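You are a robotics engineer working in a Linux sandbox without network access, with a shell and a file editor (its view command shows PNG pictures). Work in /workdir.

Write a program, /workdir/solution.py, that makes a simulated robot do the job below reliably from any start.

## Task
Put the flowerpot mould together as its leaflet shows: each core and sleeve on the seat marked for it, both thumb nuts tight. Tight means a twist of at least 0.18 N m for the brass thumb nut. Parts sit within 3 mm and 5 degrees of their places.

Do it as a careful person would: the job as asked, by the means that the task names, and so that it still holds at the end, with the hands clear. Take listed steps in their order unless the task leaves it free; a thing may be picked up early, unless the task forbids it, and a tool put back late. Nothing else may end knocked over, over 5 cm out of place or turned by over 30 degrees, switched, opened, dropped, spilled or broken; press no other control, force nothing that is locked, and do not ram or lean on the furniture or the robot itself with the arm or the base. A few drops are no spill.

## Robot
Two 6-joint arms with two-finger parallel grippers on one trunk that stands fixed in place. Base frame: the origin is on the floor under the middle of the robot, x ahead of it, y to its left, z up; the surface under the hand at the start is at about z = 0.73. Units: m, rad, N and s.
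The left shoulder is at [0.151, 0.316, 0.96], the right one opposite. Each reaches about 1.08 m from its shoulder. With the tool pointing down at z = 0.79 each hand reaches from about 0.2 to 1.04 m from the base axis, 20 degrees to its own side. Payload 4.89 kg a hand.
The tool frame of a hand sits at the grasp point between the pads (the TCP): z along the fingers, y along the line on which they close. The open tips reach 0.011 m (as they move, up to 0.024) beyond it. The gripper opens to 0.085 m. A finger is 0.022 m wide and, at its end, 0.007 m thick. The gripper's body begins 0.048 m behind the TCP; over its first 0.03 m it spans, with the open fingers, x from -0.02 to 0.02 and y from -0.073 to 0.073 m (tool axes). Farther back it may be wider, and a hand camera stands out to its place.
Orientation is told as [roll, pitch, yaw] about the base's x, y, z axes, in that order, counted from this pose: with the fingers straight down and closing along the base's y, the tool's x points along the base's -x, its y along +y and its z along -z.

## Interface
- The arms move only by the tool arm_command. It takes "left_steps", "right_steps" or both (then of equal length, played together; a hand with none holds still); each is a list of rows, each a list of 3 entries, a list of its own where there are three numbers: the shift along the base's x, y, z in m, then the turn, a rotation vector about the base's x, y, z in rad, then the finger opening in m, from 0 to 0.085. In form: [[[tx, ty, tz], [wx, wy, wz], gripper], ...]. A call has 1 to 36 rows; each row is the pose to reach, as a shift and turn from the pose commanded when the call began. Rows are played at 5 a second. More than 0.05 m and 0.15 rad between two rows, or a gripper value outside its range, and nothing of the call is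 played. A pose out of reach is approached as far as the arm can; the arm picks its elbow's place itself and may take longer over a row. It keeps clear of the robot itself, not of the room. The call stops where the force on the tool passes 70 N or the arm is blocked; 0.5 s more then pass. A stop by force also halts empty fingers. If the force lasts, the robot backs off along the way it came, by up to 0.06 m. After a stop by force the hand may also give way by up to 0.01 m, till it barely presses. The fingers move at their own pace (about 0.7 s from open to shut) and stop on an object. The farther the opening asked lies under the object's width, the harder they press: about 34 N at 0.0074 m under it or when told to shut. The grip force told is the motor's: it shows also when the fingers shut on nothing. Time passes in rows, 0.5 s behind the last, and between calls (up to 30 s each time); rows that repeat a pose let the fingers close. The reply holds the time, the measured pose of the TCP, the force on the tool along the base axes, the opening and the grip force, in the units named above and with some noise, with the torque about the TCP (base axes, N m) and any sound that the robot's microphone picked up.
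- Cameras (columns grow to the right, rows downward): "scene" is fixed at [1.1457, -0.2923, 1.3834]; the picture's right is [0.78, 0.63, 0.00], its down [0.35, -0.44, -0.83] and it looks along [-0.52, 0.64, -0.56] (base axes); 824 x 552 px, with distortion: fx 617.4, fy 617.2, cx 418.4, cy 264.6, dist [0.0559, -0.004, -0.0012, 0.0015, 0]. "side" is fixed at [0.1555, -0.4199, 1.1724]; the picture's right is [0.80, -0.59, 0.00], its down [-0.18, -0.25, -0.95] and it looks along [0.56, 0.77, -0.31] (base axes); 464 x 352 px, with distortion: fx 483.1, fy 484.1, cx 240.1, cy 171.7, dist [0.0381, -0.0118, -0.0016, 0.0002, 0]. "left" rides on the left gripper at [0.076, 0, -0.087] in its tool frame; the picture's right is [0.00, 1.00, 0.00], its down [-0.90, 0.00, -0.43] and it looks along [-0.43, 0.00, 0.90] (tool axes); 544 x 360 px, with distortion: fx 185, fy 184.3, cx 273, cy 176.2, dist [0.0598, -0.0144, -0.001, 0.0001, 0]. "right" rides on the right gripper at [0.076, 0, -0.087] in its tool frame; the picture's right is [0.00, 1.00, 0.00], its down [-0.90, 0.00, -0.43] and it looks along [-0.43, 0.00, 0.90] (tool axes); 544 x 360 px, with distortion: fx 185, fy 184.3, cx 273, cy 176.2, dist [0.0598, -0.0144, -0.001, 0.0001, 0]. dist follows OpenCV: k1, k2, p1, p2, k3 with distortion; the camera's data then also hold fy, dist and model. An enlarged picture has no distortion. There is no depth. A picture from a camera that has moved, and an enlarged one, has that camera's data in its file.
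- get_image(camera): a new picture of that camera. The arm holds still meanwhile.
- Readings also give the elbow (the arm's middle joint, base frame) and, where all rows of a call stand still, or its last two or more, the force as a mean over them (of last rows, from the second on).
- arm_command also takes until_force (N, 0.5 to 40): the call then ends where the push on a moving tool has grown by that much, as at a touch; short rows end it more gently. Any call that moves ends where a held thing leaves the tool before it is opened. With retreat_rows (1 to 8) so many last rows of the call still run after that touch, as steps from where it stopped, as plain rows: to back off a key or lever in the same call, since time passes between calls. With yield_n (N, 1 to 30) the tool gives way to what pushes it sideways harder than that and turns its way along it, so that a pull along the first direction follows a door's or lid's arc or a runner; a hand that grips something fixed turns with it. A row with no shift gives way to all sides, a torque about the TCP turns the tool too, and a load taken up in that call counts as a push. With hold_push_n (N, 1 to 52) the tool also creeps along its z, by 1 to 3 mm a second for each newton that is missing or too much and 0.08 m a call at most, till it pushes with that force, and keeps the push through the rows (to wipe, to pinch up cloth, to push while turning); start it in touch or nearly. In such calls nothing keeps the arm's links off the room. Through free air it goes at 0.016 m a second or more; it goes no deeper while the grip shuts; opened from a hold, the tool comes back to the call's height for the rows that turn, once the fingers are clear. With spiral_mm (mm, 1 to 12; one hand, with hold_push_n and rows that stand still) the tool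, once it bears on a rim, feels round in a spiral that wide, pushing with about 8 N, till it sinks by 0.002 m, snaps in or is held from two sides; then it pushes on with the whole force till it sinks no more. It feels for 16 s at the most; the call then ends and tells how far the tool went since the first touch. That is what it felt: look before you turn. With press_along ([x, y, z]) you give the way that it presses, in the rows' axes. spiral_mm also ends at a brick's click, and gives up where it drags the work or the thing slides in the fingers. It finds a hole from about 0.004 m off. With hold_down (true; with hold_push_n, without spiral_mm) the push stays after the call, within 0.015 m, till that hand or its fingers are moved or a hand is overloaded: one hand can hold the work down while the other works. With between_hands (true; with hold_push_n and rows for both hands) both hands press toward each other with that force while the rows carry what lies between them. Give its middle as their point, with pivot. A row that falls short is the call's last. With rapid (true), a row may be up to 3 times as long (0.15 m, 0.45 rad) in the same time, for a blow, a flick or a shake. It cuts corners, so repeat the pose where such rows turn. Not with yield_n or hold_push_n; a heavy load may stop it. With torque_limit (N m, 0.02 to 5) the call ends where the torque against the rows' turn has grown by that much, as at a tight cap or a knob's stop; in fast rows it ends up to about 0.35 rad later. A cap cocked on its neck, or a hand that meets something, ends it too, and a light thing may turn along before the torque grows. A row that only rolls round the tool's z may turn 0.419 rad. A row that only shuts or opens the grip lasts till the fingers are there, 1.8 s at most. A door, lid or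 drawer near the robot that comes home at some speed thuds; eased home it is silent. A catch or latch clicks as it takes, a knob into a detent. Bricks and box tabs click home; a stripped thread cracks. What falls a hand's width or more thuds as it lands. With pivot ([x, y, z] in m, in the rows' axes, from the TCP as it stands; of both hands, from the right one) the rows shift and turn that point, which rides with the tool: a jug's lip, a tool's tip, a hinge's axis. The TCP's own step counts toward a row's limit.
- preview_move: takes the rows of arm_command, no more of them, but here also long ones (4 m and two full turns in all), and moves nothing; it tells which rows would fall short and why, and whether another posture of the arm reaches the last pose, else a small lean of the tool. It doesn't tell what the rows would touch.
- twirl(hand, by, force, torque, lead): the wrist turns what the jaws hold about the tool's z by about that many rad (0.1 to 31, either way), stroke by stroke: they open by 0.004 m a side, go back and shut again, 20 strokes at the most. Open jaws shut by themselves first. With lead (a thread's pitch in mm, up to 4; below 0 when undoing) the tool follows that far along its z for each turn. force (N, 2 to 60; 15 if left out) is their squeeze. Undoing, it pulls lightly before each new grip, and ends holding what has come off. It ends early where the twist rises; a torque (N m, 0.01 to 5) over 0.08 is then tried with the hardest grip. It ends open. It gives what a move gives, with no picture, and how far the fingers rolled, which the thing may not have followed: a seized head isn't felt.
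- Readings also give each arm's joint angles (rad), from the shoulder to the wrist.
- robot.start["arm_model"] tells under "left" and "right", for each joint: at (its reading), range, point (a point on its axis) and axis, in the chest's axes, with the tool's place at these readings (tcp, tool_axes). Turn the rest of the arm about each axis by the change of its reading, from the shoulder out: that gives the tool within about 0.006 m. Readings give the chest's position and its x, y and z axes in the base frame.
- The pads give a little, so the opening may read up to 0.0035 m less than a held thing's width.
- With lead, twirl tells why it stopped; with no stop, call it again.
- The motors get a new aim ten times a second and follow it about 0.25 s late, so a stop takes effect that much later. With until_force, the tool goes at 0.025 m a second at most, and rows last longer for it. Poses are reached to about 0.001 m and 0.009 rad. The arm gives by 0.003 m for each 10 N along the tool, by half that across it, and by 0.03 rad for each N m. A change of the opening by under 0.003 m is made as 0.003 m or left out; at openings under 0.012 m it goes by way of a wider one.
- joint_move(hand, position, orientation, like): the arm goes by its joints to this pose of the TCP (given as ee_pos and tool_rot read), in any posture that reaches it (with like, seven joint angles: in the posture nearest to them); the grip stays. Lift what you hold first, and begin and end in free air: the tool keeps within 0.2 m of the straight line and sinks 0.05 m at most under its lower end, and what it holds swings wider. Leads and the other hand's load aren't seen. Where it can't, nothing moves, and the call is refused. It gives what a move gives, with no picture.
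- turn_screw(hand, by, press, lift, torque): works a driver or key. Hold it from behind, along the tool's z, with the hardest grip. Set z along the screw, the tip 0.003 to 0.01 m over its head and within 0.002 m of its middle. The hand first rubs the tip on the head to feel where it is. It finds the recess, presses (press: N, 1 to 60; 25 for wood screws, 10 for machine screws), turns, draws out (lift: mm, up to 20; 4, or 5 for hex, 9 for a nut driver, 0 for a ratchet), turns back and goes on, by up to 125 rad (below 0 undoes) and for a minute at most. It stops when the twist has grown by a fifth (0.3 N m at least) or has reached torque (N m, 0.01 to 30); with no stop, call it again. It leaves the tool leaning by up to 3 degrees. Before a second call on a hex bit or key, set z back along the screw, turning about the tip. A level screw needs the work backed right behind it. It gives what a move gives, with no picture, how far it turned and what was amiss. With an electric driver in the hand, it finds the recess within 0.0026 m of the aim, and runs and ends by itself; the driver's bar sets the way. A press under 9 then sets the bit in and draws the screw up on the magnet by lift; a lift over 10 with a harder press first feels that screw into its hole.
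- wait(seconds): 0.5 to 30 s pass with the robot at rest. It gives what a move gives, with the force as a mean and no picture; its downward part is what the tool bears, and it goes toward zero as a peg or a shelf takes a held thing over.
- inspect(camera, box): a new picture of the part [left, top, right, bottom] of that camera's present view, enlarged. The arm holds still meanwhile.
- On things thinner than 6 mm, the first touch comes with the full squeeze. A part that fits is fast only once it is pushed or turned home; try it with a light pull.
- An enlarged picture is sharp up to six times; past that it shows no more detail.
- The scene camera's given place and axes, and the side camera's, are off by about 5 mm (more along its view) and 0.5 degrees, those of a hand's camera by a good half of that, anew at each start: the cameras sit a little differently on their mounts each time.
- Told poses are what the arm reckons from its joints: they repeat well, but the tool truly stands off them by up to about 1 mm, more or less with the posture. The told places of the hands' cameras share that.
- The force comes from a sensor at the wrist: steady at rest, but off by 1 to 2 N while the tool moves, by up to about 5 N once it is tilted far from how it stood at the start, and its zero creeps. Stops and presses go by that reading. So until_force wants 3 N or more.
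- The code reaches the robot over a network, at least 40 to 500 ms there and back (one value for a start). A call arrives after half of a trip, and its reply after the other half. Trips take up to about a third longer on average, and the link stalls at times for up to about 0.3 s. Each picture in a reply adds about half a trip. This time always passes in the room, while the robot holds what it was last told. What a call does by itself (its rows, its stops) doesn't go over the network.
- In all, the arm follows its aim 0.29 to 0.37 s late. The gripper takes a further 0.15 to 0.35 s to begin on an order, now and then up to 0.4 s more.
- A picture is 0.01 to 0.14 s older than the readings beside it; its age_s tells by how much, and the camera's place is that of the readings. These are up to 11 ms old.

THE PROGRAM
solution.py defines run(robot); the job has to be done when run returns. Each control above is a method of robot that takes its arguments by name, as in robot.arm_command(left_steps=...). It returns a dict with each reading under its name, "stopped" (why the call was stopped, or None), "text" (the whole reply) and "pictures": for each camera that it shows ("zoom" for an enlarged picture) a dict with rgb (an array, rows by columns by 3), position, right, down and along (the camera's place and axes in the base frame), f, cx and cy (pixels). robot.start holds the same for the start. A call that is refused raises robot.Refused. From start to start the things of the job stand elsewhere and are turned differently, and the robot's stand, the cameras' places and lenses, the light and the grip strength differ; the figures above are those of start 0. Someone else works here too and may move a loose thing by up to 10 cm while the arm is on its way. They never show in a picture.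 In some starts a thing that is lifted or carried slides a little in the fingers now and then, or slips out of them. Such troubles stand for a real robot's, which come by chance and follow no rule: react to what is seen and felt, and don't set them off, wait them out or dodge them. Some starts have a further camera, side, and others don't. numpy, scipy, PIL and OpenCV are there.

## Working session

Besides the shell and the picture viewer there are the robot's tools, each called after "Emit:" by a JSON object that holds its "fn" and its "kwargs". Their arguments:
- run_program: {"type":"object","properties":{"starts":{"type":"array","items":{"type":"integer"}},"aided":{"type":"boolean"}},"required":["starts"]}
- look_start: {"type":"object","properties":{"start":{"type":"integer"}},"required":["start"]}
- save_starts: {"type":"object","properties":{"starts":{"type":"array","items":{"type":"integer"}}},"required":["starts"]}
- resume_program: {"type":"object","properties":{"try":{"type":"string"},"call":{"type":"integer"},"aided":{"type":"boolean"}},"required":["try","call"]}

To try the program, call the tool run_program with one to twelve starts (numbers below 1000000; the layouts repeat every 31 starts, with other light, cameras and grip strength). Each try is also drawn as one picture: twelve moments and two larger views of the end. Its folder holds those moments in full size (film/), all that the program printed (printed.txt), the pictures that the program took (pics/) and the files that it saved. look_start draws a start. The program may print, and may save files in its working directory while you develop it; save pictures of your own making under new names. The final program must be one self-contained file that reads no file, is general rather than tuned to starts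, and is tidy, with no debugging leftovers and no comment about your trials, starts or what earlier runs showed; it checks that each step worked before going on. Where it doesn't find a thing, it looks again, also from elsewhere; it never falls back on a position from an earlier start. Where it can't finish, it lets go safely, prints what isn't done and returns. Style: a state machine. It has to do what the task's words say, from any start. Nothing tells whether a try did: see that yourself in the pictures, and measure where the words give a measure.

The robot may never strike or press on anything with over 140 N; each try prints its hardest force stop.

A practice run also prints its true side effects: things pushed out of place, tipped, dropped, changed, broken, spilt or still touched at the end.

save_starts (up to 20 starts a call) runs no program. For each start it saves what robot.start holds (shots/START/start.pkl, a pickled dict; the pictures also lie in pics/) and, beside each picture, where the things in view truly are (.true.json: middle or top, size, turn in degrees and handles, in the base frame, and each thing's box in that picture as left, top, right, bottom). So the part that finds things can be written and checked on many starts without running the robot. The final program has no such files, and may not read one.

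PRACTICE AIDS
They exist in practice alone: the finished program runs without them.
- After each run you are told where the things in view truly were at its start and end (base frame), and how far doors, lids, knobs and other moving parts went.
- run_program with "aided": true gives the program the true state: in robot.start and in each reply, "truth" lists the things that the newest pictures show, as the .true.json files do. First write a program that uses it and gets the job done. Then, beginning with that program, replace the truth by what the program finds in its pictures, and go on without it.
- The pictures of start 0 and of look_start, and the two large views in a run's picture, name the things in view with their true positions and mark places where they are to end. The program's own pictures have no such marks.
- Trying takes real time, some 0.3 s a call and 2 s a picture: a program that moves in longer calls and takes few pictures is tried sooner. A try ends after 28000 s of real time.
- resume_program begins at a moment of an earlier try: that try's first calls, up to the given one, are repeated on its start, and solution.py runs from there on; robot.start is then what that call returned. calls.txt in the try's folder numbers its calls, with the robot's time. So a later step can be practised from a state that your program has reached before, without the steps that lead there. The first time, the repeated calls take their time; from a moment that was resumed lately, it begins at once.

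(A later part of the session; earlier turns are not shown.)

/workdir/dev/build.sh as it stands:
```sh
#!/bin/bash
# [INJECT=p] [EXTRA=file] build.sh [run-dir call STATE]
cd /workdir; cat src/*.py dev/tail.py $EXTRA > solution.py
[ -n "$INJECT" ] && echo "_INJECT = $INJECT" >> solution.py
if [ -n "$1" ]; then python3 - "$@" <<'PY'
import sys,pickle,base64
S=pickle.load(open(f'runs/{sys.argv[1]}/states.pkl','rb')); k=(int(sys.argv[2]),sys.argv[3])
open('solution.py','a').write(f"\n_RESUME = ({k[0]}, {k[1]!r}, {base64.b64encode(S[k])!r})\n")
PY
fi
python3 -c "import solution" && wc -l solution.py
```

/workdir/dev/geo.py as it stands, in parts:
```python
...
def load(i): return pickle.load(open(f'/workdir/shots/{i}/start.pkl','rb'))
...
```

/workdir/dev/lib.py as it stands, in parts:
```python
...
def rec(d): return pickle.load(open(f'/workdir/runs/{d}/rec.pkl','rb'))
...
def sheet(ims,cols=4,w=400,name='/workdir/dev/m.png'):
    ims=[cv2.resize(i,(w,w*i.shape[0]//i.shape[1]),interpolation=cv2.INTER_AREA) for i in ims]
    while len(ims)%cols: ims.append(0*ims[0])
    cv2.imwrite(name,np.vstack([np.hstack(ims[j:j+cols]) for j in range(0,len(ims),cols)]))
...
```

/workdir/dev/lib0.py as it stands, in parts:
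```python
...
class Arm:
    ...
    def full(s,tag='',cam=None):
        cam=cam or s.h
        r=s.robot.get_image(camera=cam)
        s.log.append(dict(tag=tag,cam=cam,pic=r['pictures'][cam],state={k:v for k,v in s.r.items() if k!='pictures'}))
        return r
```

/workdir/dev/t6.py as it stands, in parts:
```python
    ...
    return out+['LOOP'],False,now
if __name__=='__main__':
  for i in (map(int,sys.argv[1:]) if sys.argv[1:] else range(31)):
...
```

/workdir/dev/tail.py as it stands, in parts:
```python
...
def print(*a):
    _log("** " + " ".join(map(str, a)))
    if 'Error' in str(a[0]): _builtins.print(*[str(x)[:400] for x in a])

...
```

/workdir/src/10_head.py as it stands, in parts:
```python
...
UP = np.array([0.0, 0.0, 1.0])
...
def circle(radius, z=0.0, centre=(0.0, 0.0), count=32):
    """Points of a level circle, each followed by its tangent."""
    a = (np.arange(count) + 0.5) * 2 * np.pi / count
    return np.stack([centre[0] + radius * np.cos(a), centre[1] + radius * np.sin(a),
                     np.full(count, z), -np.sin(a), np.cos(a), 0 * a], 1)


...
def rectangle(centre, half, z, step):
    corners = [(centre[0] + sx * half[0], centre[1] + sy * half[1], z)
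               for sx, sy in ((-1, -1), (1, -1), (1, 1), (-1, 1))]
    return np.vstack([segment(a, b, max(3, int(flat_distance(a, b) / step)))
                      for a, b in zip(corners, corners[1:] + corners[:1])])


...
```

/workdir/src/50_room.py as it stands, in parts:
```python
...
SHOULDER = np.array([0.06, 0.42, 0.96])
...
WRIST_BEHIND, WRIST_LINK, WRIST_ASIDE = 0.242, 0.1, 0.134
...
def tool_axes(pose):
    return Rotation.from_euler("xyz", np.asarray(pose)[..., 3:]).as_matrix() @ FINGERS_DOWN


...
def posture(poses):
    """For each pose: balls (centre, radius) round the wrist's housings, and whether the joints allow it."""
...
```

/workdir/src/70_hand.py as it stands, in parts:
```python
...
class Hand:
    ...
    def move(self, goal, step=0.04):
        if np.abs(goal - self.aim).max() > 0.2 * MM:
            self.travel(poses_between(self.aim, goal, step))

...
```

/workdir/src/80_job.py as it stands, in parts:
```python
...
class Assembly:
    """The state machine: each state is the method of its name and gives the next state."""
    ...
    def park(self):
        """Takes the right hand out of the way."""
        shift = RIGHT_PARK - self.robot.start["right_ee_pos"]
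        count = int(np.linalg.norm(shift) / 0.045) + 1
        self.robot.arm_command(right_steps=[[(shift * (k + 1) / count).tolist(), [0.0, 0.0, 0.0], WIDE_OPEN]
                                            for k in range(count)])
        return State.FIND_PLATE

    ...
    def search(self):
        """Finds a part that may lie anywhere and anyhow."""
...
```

Emit:
{"fn": "run_program", "kwargs": {"starts": [2,13], "aided": true}}

```text
start 2: the program ran to its end; ended at 186 s after 128 calls; force stops 0; side effects: none; picture: runs/013_start2/film.png
truly, at the start (base frame, m): small brass core middle [0.533, 0.6, 0.748], turned -90.0 degrees; yellow mould sleeve middle [0.714, 0.499, 0.747], turned 139.0 degrees; white pouring cup middle [0.478, 0.305, 0.745], turned -90.0 degrees; medium brass core middle [0.588, 0.6, 0.749], turned -90.0 degrees; red mould sleeve middle [0.566, 0.425, 0.747], turned 173.0 degrees; white pouring cup middle [0.533, 0.305, 0.745], turned -90.0 degrees; large brass core middle [0.478, 0.6, 0.751], turned -90.0 degrees; blue mould sleeve middle [0.71, 0.352, 0.747], turned 88.0 degrees; white pouring cup middle [0.588, 0.305, 0.745], turned -90.0 degrees; black clamp bar middle [0.643, 0.454, 0.735], turned -98.0 degrees; steel spacer middle [0.737, 0.577, 0.747], turned 112.0 degrees; steel spacer middle [0.652, 0.304, 0.747], turned 92.0 degrees; brass thumb nut middle [0.394, 0.45, 0.737], turned -14.0 degrees; brass thumb nut middle [0.632, 0.632, 0.737], turned -18.0 degrees; glazed wall pane middle [0.561, 0.135, 0.789], turned -90.0 degrees; glazed wall pane middle [0.525, 0.135, 0.789], turned -90.0 degrees
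truly, at the end (base frame, m): small brass core middle [0.533, 0.6, 0.748], turned -90.0 degrees; yellow mould sleeve middle [0.714, 0.499, 0.747], turned 139.0 degrees; white pouring cup middle [0.478, 0.305, 0.745], turned -90.0 degrees; medium brass core middle [0.588, 0.6, 0.749], turned -90.0 degrees; red mould sleeve middle [0.566, 0.425, 0.747], turned 173.0 degrees; white pouring cup middle [0.533, 0.305, 0.745], turned -90.0 degrees; large brass core middle [0.374, 0.485, 0.742], turned -38.0 degrees; blue mould sleeve middle [0.71, 0.352, 0.747], turned 88.0 degrees; white pouring cup middle [0.588, 0.305, 0.745], turned -90.0 degrees; black clamp bar middle [0.643, 0.454, 0.735], turned -98.0 degrees; steel spacer middle [0.737, 0.577, 0.747], turned 112.0 degrees; steel spacer middle [0.652, 0.304, 0.747], turned 92.0 degrees; brass thumb nut middle [0.394, 0.45, 0.737], turned -13.0 degrees; brass thumb nut middle [0.632, 0.632, 0.737], turned -18.0 degrees; green door panel middle [0.485, 0.135, 0.789], turned -90.0 degrees; glazed wall pane middle [0.525, 0.135, 0.789], turned -90.0 degrees
left: 2

start 13: the program ran to its end; ended at 408 s after 198 calls; force stops 0; side effects: none; picture: runs/013_start13/film.png
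truly, at the start (base frame, m): small brass core middle [0.533, 0.45, 0.748], turned -90.0 degrees; yellow mould sleeve middle [0.539, 0.513, 0.747], turned -121.0 degrees; white pouring cup middle [0.478, 0.155, 0.745], turned -90.0 degrees; medium brass core middle [0.588, 0.45, 0.749], turned -90.0 degrees; red mould sleeve middle [0.676, 0.492, 0.747], turned 144.0 degrees; white pouring cup middle [0.533, 0.155, 0.745], turned -90.0 degrees; large brass core middle [0.478, 0.45, 0.751], turned -90.0 degrees; blue mould sleeve middle [0.377, 0.293, 0.747], turned -105.0 degrees; white pouring cup middle [0.588, 0.155, 0.745], turned -90.0 degrees; black clamp bar middle [0.654, 0.314, 0.735], turned -152.0 degrees; steel spacer middle [0.591, 0.213, 0.747], turned 62.0 degrees; steel spacer middle [0.705, 0.167, 0.747], turned -23.0 degrees; brass thumb nut middle [0.398, 0.193, 0.737], turned 122.0 degrees; brass thumb nut middle [0.341, 0.423, 0.737], turned 66.0 degrees; glazed wall pane middle [0.561, -0.015, 0.789], turned -90.0 degrees; glazed wall pane middle [0.525, -0.015, 0.789], turned -90.0 degrees
truly, at the end (base frame, m): small brass core middle [0.533, 0.45, 0.748], turned -90.0 degrees; yellow mould sleeve middle [0.539, 0.513, 0.747], turned -121.0 degrees; white pouring cup middle [0.478, 0.155, 0.745], turned -90.0 degrees; medium brass core middle [0.588, 0.45, 0.749], turned -90.0 degrees; red mould sleeve middle [0.676, 0.492, 0.747], turned 144.0 degrees; white pouring cup middle [0.533, 0.155, 0.745], turned -90.0 degrees; large brass core middle [0.498, 0.262, 0.752], turned -41.0 degrees; blue mould sleeve middle [0.498, 0.262, 0.761], turned -103.0 degrees; white pouring cup middle [0.588, 0.155, 0.745], turned -90.0 degrees;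 black clamp bar middle [0.654, 0.314, 0.735], turned -152.0 degrees; steel spacer middle [0.591, 0.213, 0.747], turned 62.0 degrees; steel spacer middle [0.705, 0.167, 0.747], turned -23.0 degrees; brass thumb nut middle [0.398, 0.193, 0.737], turned 122.0 degrees; brass thumb nut middle [0.341, 0.423, 0.737], turned 66.0 degrees; grooved white post middle [0.667, 0.024, 0.801], turned -90.0 degrees; mould leaflet middle [0.879, 0.298, 0.863], turned -91.0 degrees
left: 0
```

```bash
cd /workdir; for s in 2 13; do cut -c1-200 runs/013_start$s/log.txt; echo; done
```

```text
28 #17 calibrated [ 0.288 -0.74  -6.657  1.975 -0.938  0.993] [0.497 0.456 0.744 0.002] 0.13 7
51 #43 survey (np.float64(0.2940000000000001), np.float64(2.7755575615628914e-16)) [('large c', [89, 144], 0.68), ('clamp b', [145, -1], 0.73), ('blue sl', [212, -104], 0.99), ('large c', [-20, 145], 
51 #43 > LOCATE large core
55 #45 located s0.75 [0.2 0.  0. ]
55 #45 plan [ 0.477  0.601  0.768  0.     0.    -0.783] 0.042 None
58 #47 close s1.00 [0.4 0.1 0. ]
64 #50 close s1.00 [ 0.2 -0.1  0. ]
71 #55 gripped 0.0259 0.026
78 #59 ** CARRY: INJECTED drop
80 #60 held? 0 [-64.5  17.6  28.1]
83 #62 > LOCATE large core
83 #62 > SEARCH
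100 #70 examined s0.03 [-64.5  17.6   2. ] 0 [-50.6  22.4  17.9] 121.8 | err [72.3 -6.7 19.6] true tilt 106
127 #80 examined s0.88 [-123.7   29.5    2. ] 0.93 [-124.1   29.5   -1.4] 106 | err [-1.2  0.2  0.3] true tilt 106
127 #80 plan [ 0.365  0.474  0.756  0.     1.092 -2.172] 0.042 0
140 #83 close s0.99 [-0. -0.  0.] | err [-1.2  0.2 -0.1] true tilt 106
141 #84 ** GRASP: row 1 steps farther than a row can; nothing moved
143 #86 ** RECOVER: the arm fell short
146 #88 ** RECOVER: the arm fell short
148 #90 ** RECOVER: the arm fell short
150 #92 ** RECOVER: the arm fell short
152 #94 ** RECOVER: the arm fell short
154 #96 ** RECOVER: the arm fell short
156 #98 ** RECOVER: the arm fell short
158 #100 ** RECOVER: the arm fell short
160 #102 ** RECOVER: the arm fell short
162 #104 ** RECOVER: the arm fell short
164 #106 ** RECOVER: the arm fell short
166 #108 ** RECOVER: the arm fell short
168 #110 ** RECOVER: the arm fell short
170 #112 ** RECOVER: the arm fell short
172 #114 ** RECOVER: the arm fell short
174 #116 ** RECOVER: the arm fell short
177 #118 ** RECOVER: the arm fell short
179 #120 ** RECOVER: the arm fell short
181 #122 ** RECOVER: the arm fell short
183 #124 ** RECOVER: the arm fell short
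185 #126 ** RECOVER: the arm fell short
185 #126 > RETREAT
185 #126 ** not done: large core on the large seat
185 #126 ** not done: blue sleeve on the large seat
186 #127 ** RETREAT: the arm fell short

31 #17 calibrated [ 1.554 -3.131  1.515  1.012 -0.15  -3.283] [ 0.497  0.305  0.744 -0.001] 0.2016 7
59 #43 survey (np.float64(0.2880000000000001), np.float64(0.020000000000000295)) [('large c', [90, 144], 0.68), ('clamp b', [156, 10], 0.8), ('blue sl', [-121, -12], 0.94), ('large c', [-20, 145], 0.8
59 #43 > LOCATE large core
65 #45 located s0.70 [0.3 0.3 0. ]
65 #45 plan [ 0.478  0.45   0.77   0.     0.252 -1.572] 0.042 None
68 #47 close s1.00 [-0.3 -0.1  0. ]
74 #50 close s0.75 [ 0.2 -0.1  0. ]
82 #55 gripped 0.0259 0.026
90 #59 ** CARRY: INJECTED drop
92 #60 held? 0 [-50.9   6.1  28.9]
95 #62 > LOCATE large core
95 #62 > SEARCH
113 #70 examined s0.00 [-50.9   6.1   2. ] 0 [-38.2 -10.5  15.8] 128.8 | err [ 78.1 -31.1  17.8] true tilt 106
138 #80 examined s0.75 [-116.1   21.3    2. ] 0.84 [-116.5   21.1   -2. ] 106.1 | err [-0.2  0.6 -0. ] true tilt 106
138 #80 plan [0.378 0.332 0.76  0.    0.    2.015] 0.05201 1.853
147 #82 close s0.86 [-0.1  0.2  0. ] | err [-0.3  0.7  0.1] true tilt 106
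154 #85 close s0.84 [-0.1 -0.   0. ] | err [-0.4  0.7  0.1] true tilt 106
163 #91 gripped 0.0352 0.03601
164 #92 > SET_ASIDE
171 #94 aside [ 0.1 -0.2 -0.  -1.  -1.   4.2] [-184.1  -76.4   16.4]
174 #96 > LOCATE large core
174 #96 > SEARCH
197 #104 examined s0.87 [-179.9  -80.2    2. ] 0 [-182.2  -78.3   -1.8] 106.2 | err [-1.   0.2  0.1] true tilt 106
197 #104 plan [ 0.307  0.218  0.752 -0.     1.092 -2.288] 0.042 0
210 #107 close s0.96 [-0.2 -0.4 -0. ] | err [-1.2 -0.1  0.1] true tilt 106
217 #110 close s0.96 [ 0.1  0.1 -0. ] | err [-1.2 -0.   0.1] true tilt 106
226 #116 gripped 0.0255 0.026
228 #117 > SET_ASIDE
236 #119 aside [-0.2 -0.4  0.3  5.9  0.9 -3.8] [-193.   -67.8   13. ]
239 #121 > LOCATE large core
239 #121 > SEARCH
263 #129 examined s0.83 [-200.2  -80.4    2. ] 0 [-201.2  -79.9    3.1] 0.3023 | err [-1.   0.7 -0. ] true tilt 0
263 #129 plan [0.296 0.226 0.764 0.    0.    1.57 ] 0.042 None
269 #131 close s0.95 [-0.2 -0.1  0. ]
274 #133 close s0.95 [ 0.  -0.1 -0. ]
277 #134 gripped 0.0259 0.026
282 #137 grip s0.90 [-0.2  1.   0. ] | err [-0.5  0.6 -0.2] true tilt 0
291 #142 lowered -0.09888
294 #145 check s0.72 [-0.4  0.2  0. ]
294 #145 > REVIEW
298 #147 check s0.93 [0.  0.4 0. ]
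298 #147 > LOCATE blue sleeve
301 #149 located s0.88 [-0.2  0.1 -0. ]
301 #149 plan [ 0.376  0.293  0.765  0.     0.    -1.572] 0.054 None
305 #151 close s1.00 [ 0.3 -0.2 -0. ]
312 #154 close s1.00 [ 0.1  0.2 -0. ]
314 #155 gripped 0.0381 0.038
321 #159 ** CARRY: INJECTED drop
323 #160 held? 0 [-35.  -34.   53.8]
327 #162 > LOCATE blue sleeve
327 #162 > SEARCH
345 #170 examined s0.07 [-35. -34.   2.] 0 [-20.5 -43.7   2.3] 90.36 | err [ 65.8 -18.4  -0.7] true tilt 0
372 #180 examined s0.84 [-87.1 -25.5   2. ] 0.87 [-86.5 -25.4   3. ] 0.08912 | err [-0.3  0.  -0.1] true tilt 0
372 #180 plan [0.411 0.28  0.765 0.    0.    1.57 ] 0.054 None
378 #182 close s0.99 [-0.5 -0.1 -0. ]
384 #185 close s0.97 [ 0.  -0.1 -0. ]
387 #186 gripped 0.0377 0.038
391 #189 grip s0.89 [-0.1 -0.1 -0. ] | err [-1.1  0.4  0.1] true tilt 0
399 #192 lowered 0.0004119
402 #195 check s0.97 [ 0.   0.6 -0. ]
402 #195 > REVIEW
406 #197 check s0.99 [ 0.1  0.8 -0. ]
406 #197 > RETREAT
```

```bash
cd /workdir/dev; python3 - <<'E'
from lib import *
np.set_printoptions(precision=3)
log=rec('013_start2')
for i in range(79,90):
    n,kw,r=log[i]
    if n=='inspect': continue
    st=kw['left_steps']
    print(i,n,len(st),np.array(st[0][0]),np.array(st[0][1]),'..',np.array(st[-1][0]),np.array(st[-1][1]),'->',r['left_ee_pos'],r['left_tool_rot'],r['left_joint angles'],r['stopped'],r['left_ft_force'])
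print(log[82][2]['text'][-600:]); print(log[81][2]['text'][-300:])
E
```

```text
79 arm_command 26 [ 0.024 -0.008  0.   ] [0. 0. 0.] .. [-0.012 -0.006  0.   ] [ 0.118 -0.118  1.568] -> [0.3727, 0.4792, 0.8663] [-0.002, -0.452, 1.574] [-0.29, -0.119, 0.0, 2.608, 2.627, 2.002, 1.253] None [2.0, 0.0, -0.3]
81 arm_command 31 [-0.    -0.    -0.001] [-0.041  0.002 -0.099] .. [-0.007 -0.004 -0.039] [-0.162  1.707 -2.449] -> [0.3666, 0.4745, 0.8269] [-0.004, 0.77, -1.384] [-0.068, 0.202, 0.0, 2.559, 2.642, 2.334, -1.403] None [2.0, 0.1, 0.1]
82 arm_command 9 [-0.    -0.    -0.001] [ 0.04   0.006 -0.099] .. [-0.002 -0.001 -0.011] [ 0.326 -0.069 -0.781] -> [0.3655, 0.4744, 0.8194] [0.007, 0.997, -1.932] [0.005, 0.777, 0.0, 2.766, 4.047, 2.473, -2.18] None [3.1, 1.9, 1.3]
84 arm_command 4 [-0.    -0.    -0.001] [ 0.03  -0.011 -0.076] .. [-0.    -0.001 -0.003] [ 0.086 -0.041 -0.228] -> [0.3655, 0.4744, 0.8194] [0.008, 0.999, -1.932] [0.005, 0.777, 0.0, 2.766, 4.049, 2.473, -2.18] None [3.1, 2.0, 1.3]
85 arm_command 2 [0. 0. 0.] [0. 0. 0.] .. [0. 0. 0.] [0. 0. 0.] -> [0.3655, 0.4744, 0.8194] [0.008, 0.999, -1.932] [0.005, 0.777, 0.0, 2.766, 4.049, 2.473, -2.18] None [3.1, 1.8, 1.1]
86 arm_command 4 [0.   0.   0.02] [0. 0. 0.] .. [0.   0.   0.06] [0. 0. 0.] -> [0.365, 0.4738, 0.8528] [0.008, 0.999, -1.932] [0.009, 0.564, 0.0, 2.789, 3.855, 2.475, -2.175] None [2.6, 1.4, 0.6]
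87 arm_command 2 [0. 0. 0.] [0. 0. 0.] .. [0. 0. 0.] [0. 0. 0.] -> [0.365, 0.4737, 0.8528] [0.009, 0.998, -1.93] [0.009, 0.564, 0.0, 2.789, 3.854, 2.475, -2.173] None [3.1, 1.7, 0.6]
88 arm_command 5 [0.    0.    0.015] [0. 0. 0.] .. [0.   0.   0.06] [0. 0. 0.] -> [0.365, 0.4737, 0.8528] [0.009, 0.998, -1.93] [0.009, 0.564, 0.0, 2.789, 3.854, 2.475, -2.173] None [2.9, 1.7, 1.0]
89 arm_command 2 [0. 0. 0.] [0. 0. 0.] .. [0. 0. 0.] [0. 0. 0.] -> [0.365, 0.4737, 0.8528] [0.009, 0.998, -1.93] [0.009, 0.564, 0.0, 2.789, 3.854, 2.475, -2.173] None [2.9, 1.9, 0.6]
 hand out of reach, approached as far as the arm can: row 7 (row 7: the arm would meet the robot's body; short by 0.002 m and 0.14 rad)
right_ee_pos: [0.45, -0.3496, 1.08]
right_tool_rot: [0.0, 0.0, 0.0]
right_ft_force: [0.0, 0.3, 0.0]
right_ft_torque: [-0.03, -0.01, 0.01]
right_opening: 0.0852
right_gripper_force: 0.0
right_joint angles: [-0.168, -0.278, 0.0, 1.967, 1.691, 1.571, -0.168]
right_elbow: [-0.0539, -0.3939, 1.3689]
left joints allow a turn about the tool's z of: [0.873, -5.236]
chest position: [0.0002, 0.0001, 0.9598]
chest axes: [[1.0, 0.0, 0.0], [0.0, 1.0, 0.0], [0.0, 0.0, 1.0]]
t_gripper_force: 0.0
right_joint angles: [-0.168, -0.278, 0.0, 1.967, 1.691, 1.571, -0.168]
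right_elbow: [-0.0539, -0.3939, 1.3689]
left joints allow a turn about the tool's z of: [1.571, -4.363]
chest position: [0.0001, 0.0001, 0.9598]
chest axes: [[1.0, 0.0, 0.0], [0.0, 1.0, 0.0], [0.0, 0.0, 1.0]]
```

```bash
cd /workdir; cat > dev/x_reach.py <<'E'

def run(robot):
    job = Assembly(robot); hand = job.hand; job.park()
    base = np.array([0.55, 0.4, 0.92, 0, 0, 0]); hand.move(base)
    rng = np.random.default_rng(int(robot.start['pictures']['left']['rgb'].sum())); out = []
    while len(out) < 330:
        p = np.array([rng.uniform(0.2, 0.85), rng.uniform(-0.05, 0.8), rng.choice([0.755, 0.82, rng.uniform(0.75, 1.1)]), 0, rng.choice([1.09, 0, rng.uniform(-0.8, 1.09)]), rng.uniform(-2.47, 2.73)])
        c, r, ok = posture(p[None])
        if not ok[0] or (0.3 < np.linalg.norm(c[0, 1] - SHOULDER) < 0.75 and c[0, :, 0].min() > 0.3 and rng.random() < 0.85): continue
        poses = np.array([np.r_[base[:3], base[3:] + (p - base)[3:] * k] for k in (0.5, 1)] + [p])
        turns = Rotation.from_matrix(tool_axes(poses) @ tool_axes(base).T).as_rotvec()
        try: t = robot.preview_move(left_steps=[[(q[:3] - base[:3]).tolist(), w.tolist(), 0.05] for q, w in zip(poses, turns)])['text']
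        except robot.Refused as e: t = 'REFUSED ' + str(e)
        out.append((p, t))
    _pickle.dump((out, robot.start['arm_model']), open('reach.pkl', 'wb'))
E
EXTRA=dev/x_reach.py dev/build.sh
```

```text
1877 solution.py
```

Emit:
{"fn": "run_program", "kwargs": {"starts": [2,13,5], "aided": true}}

```text
start 2: the program ran to its end; ended at 45 s after 332 calls; force stops 0; side effects: none; picture: runs/014_start2/film.png
truly, at the start (base frame, m): small brass core middle [0.533, 0.6, 0.748], turned -90.0 degrees; yellow mould sleeve middle [0.714, 0.499, 0.747], turned 139.0 degrees; white pouring cup middle [0.478, 0.305, 0.745], turned -90.0 degrees; medium brass core middle [0.588, 0.6, 0.749], turned -90.0 degrees; red mould sleeve middle [0.566, 0.425, 0.747], turned 173.0 degrees; white pouring cup middle [0.533, 0.305, 0.745], turned -90.0 degrees; large brass core middle [0.478, 0.6, 0.751], turned -90.0 degrees; blue mould sleeve middle [0.71, 0.352, 0.747], turned 88.0 degrees; white pouring cup middle [0.588, 0.305, 0.745], turned -90.0 degrees; black clamp bar middle [0.643, 0.454, 0.735], turned -98.0 degrees; steel spacer middle [0.737, 0.577, 0.747], turned 112.0 degrees; steel spacer middle [0.652, 0.304, 0.747], turned 92.0 degrees; brass thumb nut middle [0.394, 0.45, 0.737], turned -14.0 degrees; brass thumb nut middle [0.632, 0.632, 0.737], turned -18.0 degrees; glazed wall pane middle [0.561, 0.135, 0.789], turned -90.0 degrees; glazed wall pane middle [0.525, 0.135, 0.789], turned -90.0 degrees
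truly, at the end (base frame, m): small brass core middle [0.533, 0.6, 0.748], turned -90.0 degrees; yellow mould sleeve middle [0.714, 0.499, 0.747], turned 139.0 degrees; white pouring cup middle [0.478, 0.305, 0.745], turned -90.0 degrees; medium brass core middle [0.588, 0.6, 0.749], turned -90.0 degrees; red mould sleeve middle [0.566, 0.425, 0.747], turned 173.0 degrees; white pouring cup middle [0.533, 0.305, 0.745], turned -90.0 degrees; large brass core middle [0.478, 0.6, 0.751], turned -90.0 degrees; blue mould sleeve middle [0.71, 0.352, 0.747], turned 88.0 degrees; white pouring cup middle [0.588, 0.305, 0.745], turned -90.0 degrees; black clamp bar middle [0.643, 0.454, 0.735], turned -98.0 degrees; steel spacer middle [0.737, 0.577, 0.747], turned 112.0 degrees; steel spacer middle [0.652, 0.304, 0.747], turned 92.0 degrees; brass thumb nut middle [0.394, 0.45, 0.737], turned -14.0 degrees; brass thumb nut middle [0.632, 0.632, 0.737], turned -18.0 degrees; grooved white post middle [0.667, 0.174, 0.801], turned -90.0 degrees; glazed wall pane middle [0.561, 0.135, 0.789], turned -90.0 degrees

start 13: the program ran to its end; ended at 94 s after 332 calls; force stops 0; side effects: none; picture: runs/014_start13/film.png
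truly, at the start (base frame, m): small brass core middle [0.533, 0.45, 0.748], turned -90.0 degrees; yellow mould sleeve middle [0.539, 0.513, 0.747], turned -121.0 degrees; white pouring cup middle [0.478, 0.155, 0.745], turned -90.0 degrees; medium brass core middle [0.588, 0.45, 0.749], turned -90.0 degrees; red mould sleeve middle [0.676, 0.492, 0.747], turned 144.0 degrees; white pouring cup middle [0.533, 0.155, 0.745], turned -90.0 degrees; large brass core middle [0.478, 0.45, 0.751], turned -90.0 degrees; blue mould sleeve middle [0.377, 0.293, 0.747], turned -105.0 degrees; white pouring cup middle [0.588, 0.155, 0.745], turned -90.0 degrees; black clamp bar middle [0.654, 0.314, 0.735], turned -152.0 degrees; steel spacer middle [0.591, 0.213, 0.747], turned 62.0 degrees; steel spacer middle [0.705, 0.167, 0.747], turned -23.0 degrees; brass thumb nut middle [0.398, 0.193, 0.737], turned 122.0 degrees; brass thumb nut middle [0.341, 0.423, 0.737], turned 66.0 degrees; glazed wall pane middle [0.561, -0.015, 0.789], turned -90.0 degrees; glazed wall pane middle [0.525, -0.015, 0.789], turned -90.0 degrees
truly, at the end (base frame, m): small brass core middle [0.533, 0.45, 0.748], turned -90.0 degrees; yellow mould sleeve middle [0.539, 0.513, 0.747], turned -121.0 degrees; white pouring cup middle [0.478, 0.155, 0.745], turned -90.0 degrees; medium brass core middle [0.588, 0.45, 0.749], turned -90.0 degrees; red mould sleeve middle [0.676, 0.492, 0.747], turned 144.0 degrees; white pouring cup middle [0.533, 0.155, 0.745], turned -90.0 degrees; large brass core middle [0.478, 0.45, 0.751], turned -90.0 degrees; blue mould sleeve middle [0.377, 0.293, 0.747], turned -105.0 degrees; white pouring cup middle [0.588, 0.155, 0.745], turned -90.0 degrees; black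 clamp bar middle [0.654, 0.314, 0.735], turned -152.0 degrees; steel spacer middle [0.591, 0.213, 0.747], turned 62.0 degrees; steel spacer middle [0.705, 0.167, 0.747], turned -23.0 degrees; brass thumb nut middle [0.398, 0.193, 0.737], turned 122.0 degrees; brass thumb nut middle [0.341, 0.423, 0.737], turned 66.0 degrees; mould leaflet middle [0.879, 0.298, 0.863], turned -91.0 degrees; brick plinth middle [0.545, -0.18, 0.74], turned -90.0 degrees

start 5: the program ran to its end; ended at 43 s after 332 calls; force stops 0; side effects: none; picture: runs/014_start5/film.png
truly, at the start (base frame, m): small brass core middle [0.633, 0.5, 0.748], turned -90.0 degrees; yellow mould sleeve middle [0.576, 0.575, 0.747], turned -59.0 degrees; white pouring cup middle [0.578, 0.205, 0.745], turned -90.0 degrees; medium brass core middle [0.688, 0.5, 0.749], turned -90.0 degrees; red mould sleeve middle [0.527, 0.371, 0.747], turned 8.0 degrees; white pouring cup middle [0.633, 0.205, 0.745], turned -90.0 degrees; large brass core middle [0.578, 0.5, 0.751], turned -90.0 degrees; blue mould sleeve middle [0.681, 0.267, 0.747], turned 150.0 degrees; white pouring cup middle [0.688, 0.205, 0.745], turned -90.0 degrees; black clamp bar middle [0.74, 0.389, 0.735], turned -132.0 degrees; steel spacer middle [0.577, 0.152, 0.747], turned 8.0 degrees; steel spacer middle [0.644, 0.156, 0.747], turned -23.0 degrees; brass thumb nut middle [0.78, 0.538, 0.737], turned 85.0 degrees; brass thumb nut middle [0.69, 0.591, 0.737], turned -47.0 degrees; green door panel middle [0.585, 0.035, 0.789], turned -90.0 degrees; glazed wall pane middle [0.625, 0.035, 0.789], turned -90.0 degrees
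truly, at the end (base frame, m): small brass core middle [0.633, 0.5, 0.748], turned -90.0 degrees; yellow mould sleeve middle [0.576, 0.575, 0.747], turned -59.0 degrees; white pouring cup middle [0.578, 0.205, 0.745], turned -90.0 degrees; medium brass core middle [0.688, 0.5, 0.749], turned -90.0 degrees; red mould sleeve middle [0.527, 0.371, 0.747], turned 8.0 degrees; white pouring cup middle [0.633, 0.205, 0.745], turned -90.0 degrees; large brass core middle [0.578, 0.5, 0.751], turned -90.0 degrees; blue mould sleeve middle [0.681, 0.267, 0.747], turned 150.0 degrees; white pouring cup middle [0.688, 0.205, 0.745], turned -90.0 degrees; black clamp bar middle [0.74, 0.389, 0.735], turned -132.0 degrees; steel spacer middle [0.577, 0.152, 0.747], turned 8.0 degrees; steel spacer middle [0.644, 0.156, 0.747], turned -23.0 degrees; brass thumb nut middle [0.78, 0.538, 0.737], turned 85.0 degrees; brass thumb nut middle [0.69, 0.591, 0.737], turned -47.0 degrees; green door panel middle [0.585, 0.035, 0.789], turned -90.0 degrees; glazed wall pane middle [0.625, 0.035, 0.789], turned -90.0 degrees
```

```bash
cd /workdir/dev; cat > t11.py <<'E'
from lib import *
import re,collections
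np.set_printoptions(precision=3)
D=[]
for f in glob.glob('/workdir/runs/014_*/reach.pkl'): o,am=pickle.load(open(f,'rb')); D+=o
P=np.array([p for p,t in D]); T=[t for p,t in D]
def feats(poses):
    axes=tool_axes(poses); back=-axes[...,2]; wrist=poses[:,:3]+WRIST_BEHIND*back
    x,y,z=(wrist-SHOULDER).T; span=np.sqrt(np.maximum(x*x+y*y-WRIST_ASIDE**2,1e-6)); heading=np.arctan2(y,x)+np.arctan2(WRIST_ASIDE,span)
    ahead=np.stack([np.cos(heading),np.sin(heading),0*heading],1); pitch=np.arctan2(np.sum(back*ahead,1),back[:,2])
    u,v=span-WRIST_LINK*np.cos(pitch),z+WRIST_LINK*np.sin(pitch)
    return dict(u=u,v=v,stretch=np.hypot(u,v),pitch=pitch,heading=heading,side=np.arcsin(np.sum(back*np.cross(UP,ahead),1)),wx=wrist[:,0],wy=wrist[:,1])
F=feats(P)
if __name__=='__main__':
  print([ (j['range']) for j in am['left']['joints']] if 'joints' in am['left'] else am['left'])
  C=collections.Counter(re.sub(r'[-\d.]+','#',t)[:230] for t in T)
  for k,n in C.most_common(12): print(n,repr(k))
E
python3 t11.py
```

```text
{'at': [-0.4098, -0.48642, 0.0, 2.18637, 1.6996, 1.57062, -0.40963], 'range': [[-2.96706, 2.96706], [-1.65806, 1.95477], [0.0, 0.0], [0.03491, 2.86234], [-1.15192, 4.76475], [-2.96706, 2.96706], [-3.05433, 3.05433]], 'point': [[0.06, 0.42, 0.0], [0.115, 0.2934, 0.0], [0.115, 0.2934, 0.0], [-0.1195, 0.3344, 0.3757], [0.2371, 0.4893, 0.3253], [0.2877, 0.3728, 0.3253], [0.3794, 0.4126, 0.2252]], 'axis': [[0.0, 0.0, -1.0], [-0.3985, 0.9172, 0.0], [0.0, 0.0, 0.0], [-0.3985, 0.9172, 0.0], [0.3985, -0.9172, 0.0], [0.9172, 0.3985, -0.0002], [0.0002, 0.0002, 1.0]], 'slides': [False, False, False, False, False, False, False], 'tcp': [0.3794, 0.4126, 0.0832], 'tool_axes': [[-1.0, -0.0001, 0.0002], [-0.0001, 1.0, -0.0002], [-0.0002, -0.0002, -1.0]]}
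910 'every row is in reach'
30 "left hand would fall short: row # (row #: the arm would meet the robot's body; short by # m and # rad; no clear posture reaches the last pose from here; it does with the tool turned by [#, #, #] rad about the base axes)"
25 "left hand would fall short: row # (row #: the arm would meet the robot's body; short by # m and # rad; another posture of the arm reaches the last pose)"
13 "left hand would fall short: row #, # (row #: the arm would meet the robot's body; short by # m and # rad; another posture of the arm reaches the last pose)"
7 "left hand would fall short: row # (row #: the arm would meet the robot's body; short by # m and # rad; no clear posture reaches the last pose from here)"
3 "left hand would fall short: row #, # (row #: the arm would meet the robot's body; short by # m and # rad; no clear posture reaches the last pose from here)"
2 "left hand would fall short: row #, # (row #: the arm would meet the robot's body; short by # m and # rad; no clear posture reaches the last pose from here; it does with the tool turned by [#, #, #] rad about the base axes)"
```

```bash
cd /workdir/dev; cat > t12.py <<'E'
from t11 import *
bad=np.array([t!='every row is in reach' for t in T])
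last=np.array([bool(re.search(r'row (\d, )*3 \(',t)) for t in T])
print(bad.sum(),last.sum())
import matplotlib; matplotlib.use('Agg'); import matplotlib.pyplot as plt
fig,ax=plt.subplots(2,3,figsize=(15,9))
for a,(i,j) in zip(ax.flat,[('stretch','pitch'),('wx','wy'),('stretch','side'),('u','v'),('pitch','side'),('heading','stretch')]):
    a.scatter(F[i][~bad],F[j][~bad],s=5,c='g'); a.scatter(F[i][last],F[j][last],s=12,c='r'); a.scatter(F[i][bad&~last],F[j][bad&~last],s=12,c='b'); a.set_xlabel(i); a.set_ylabel(j); a.grid()
plt.tight_layout(); plt.savefig('m.png',dpi=90)
E
python3 t12.py
```

```text
80 79Traceback (most recent call last):
  File "/workdir/dev/t12.py", line 5, in <module>
    import matplotlib; matplotlib.use('Agg'); import matplotlib.pyplot as plt
    ^^^^^^^^^^^^^^^^^
ModuleNotFoundError: No module named 'matplotlib'
```

View /workdir/dev/m.png

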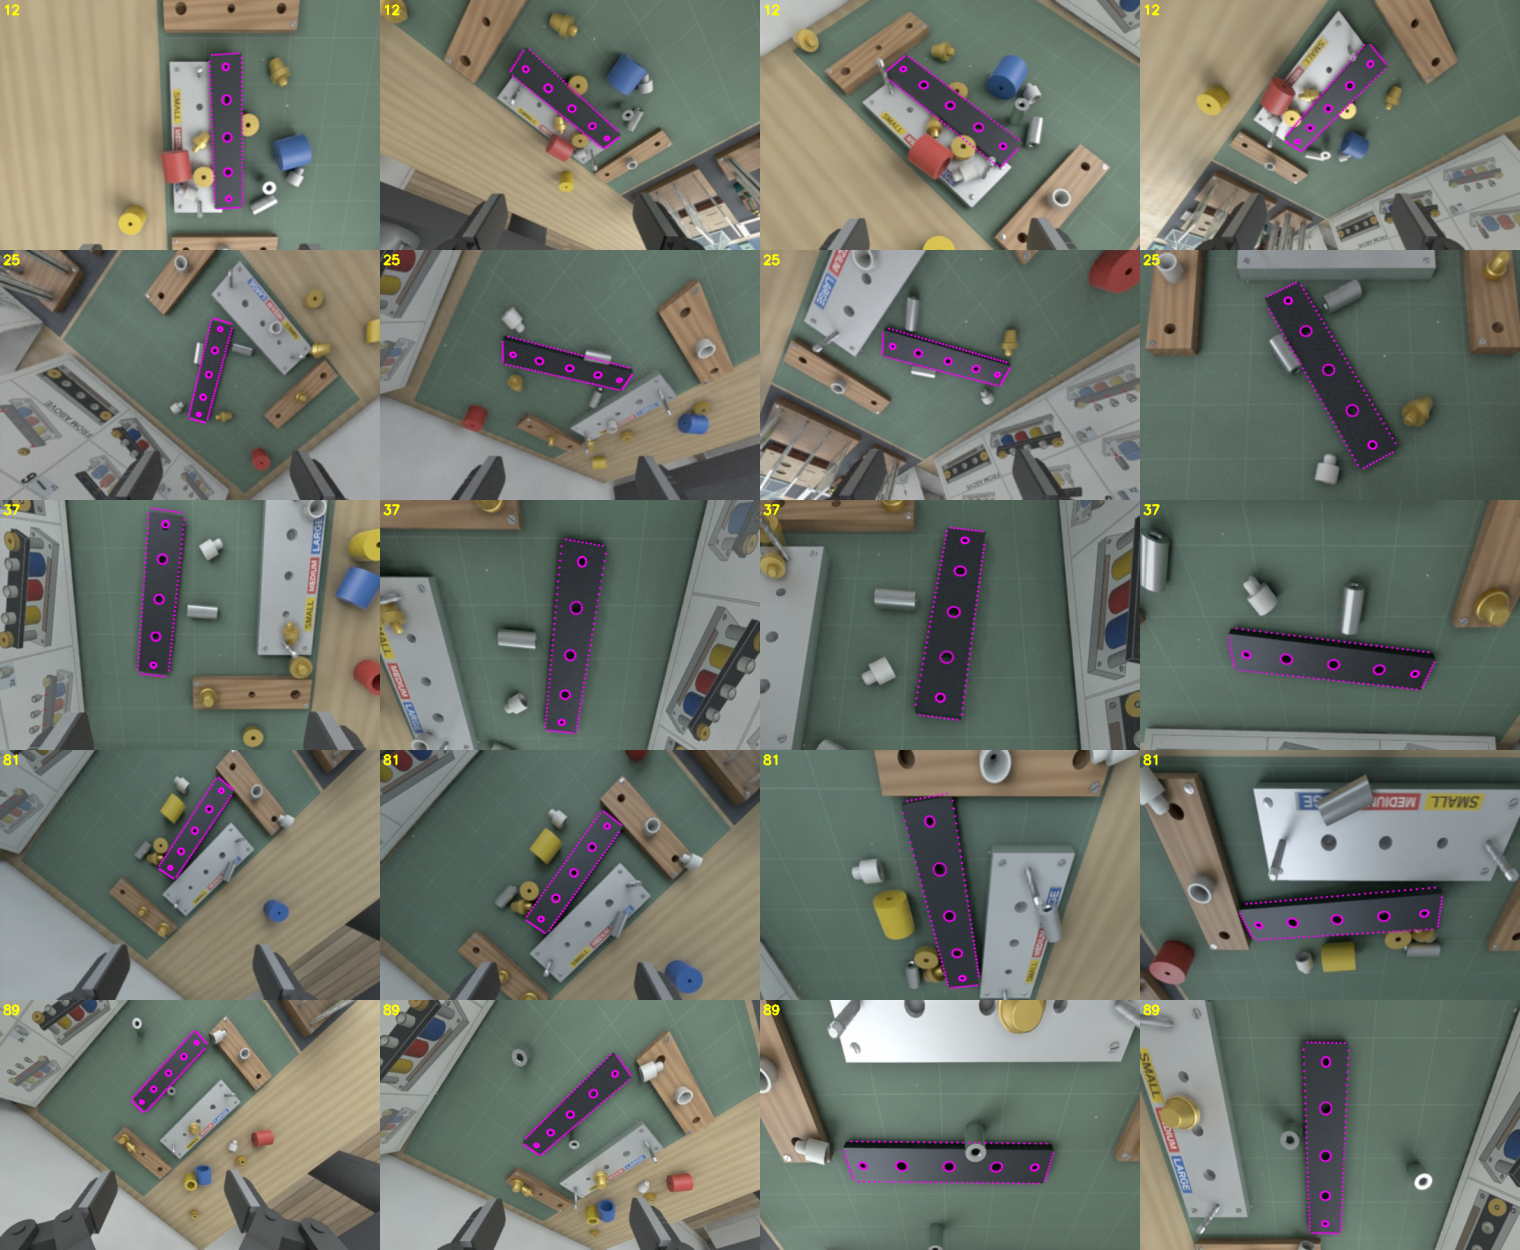

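```bash
cd /workdir/dev; cat > t12.py <<'E'
from t11 import *
bad=np.array([t!='every row is in reach' for t in T])
c,_,_=posture(P); F['kx'],F['ky']=c[:,1,0],c[:,1,1]; F['hx'],F['hy']=c[:,2,0],c[:,2,1]; F['tx'],F['ty']=P[:,0],P[:,1]
ims=[]
for i,j in [('stretch','pitch'),('wx','wy'),('stretch','side'),('u','v'),('pitch','side'),('kx','ky')]:
    im=np.full((360,440,3),255,np.uint8); x,y=F[i],F[j]
    for a,b,k in sorted(zip(x,y,bad),key=lambda t:t[2]): cv2.circle(im,(int(10+420*(a-x.min())/np.ptp(x)),int(350-320*(b-y.min())/np.ptp(y))),2+int(k),(0,0,255) if k else (0,160,0),-1)
    cv2.putText(im,f'{i} {x.min():.2f}..{x.max():.2f}  {j} {y.min():.2f}..{y.max():.2f}',(4,16),0,0.5,(0,0,0),1); cv2.rectangle(im,(0,0),(439,359),(0,0,0)); ims.append(im)
sheet(ims,3,440)
E
python3 t12.py
```

```text
(no output)
```

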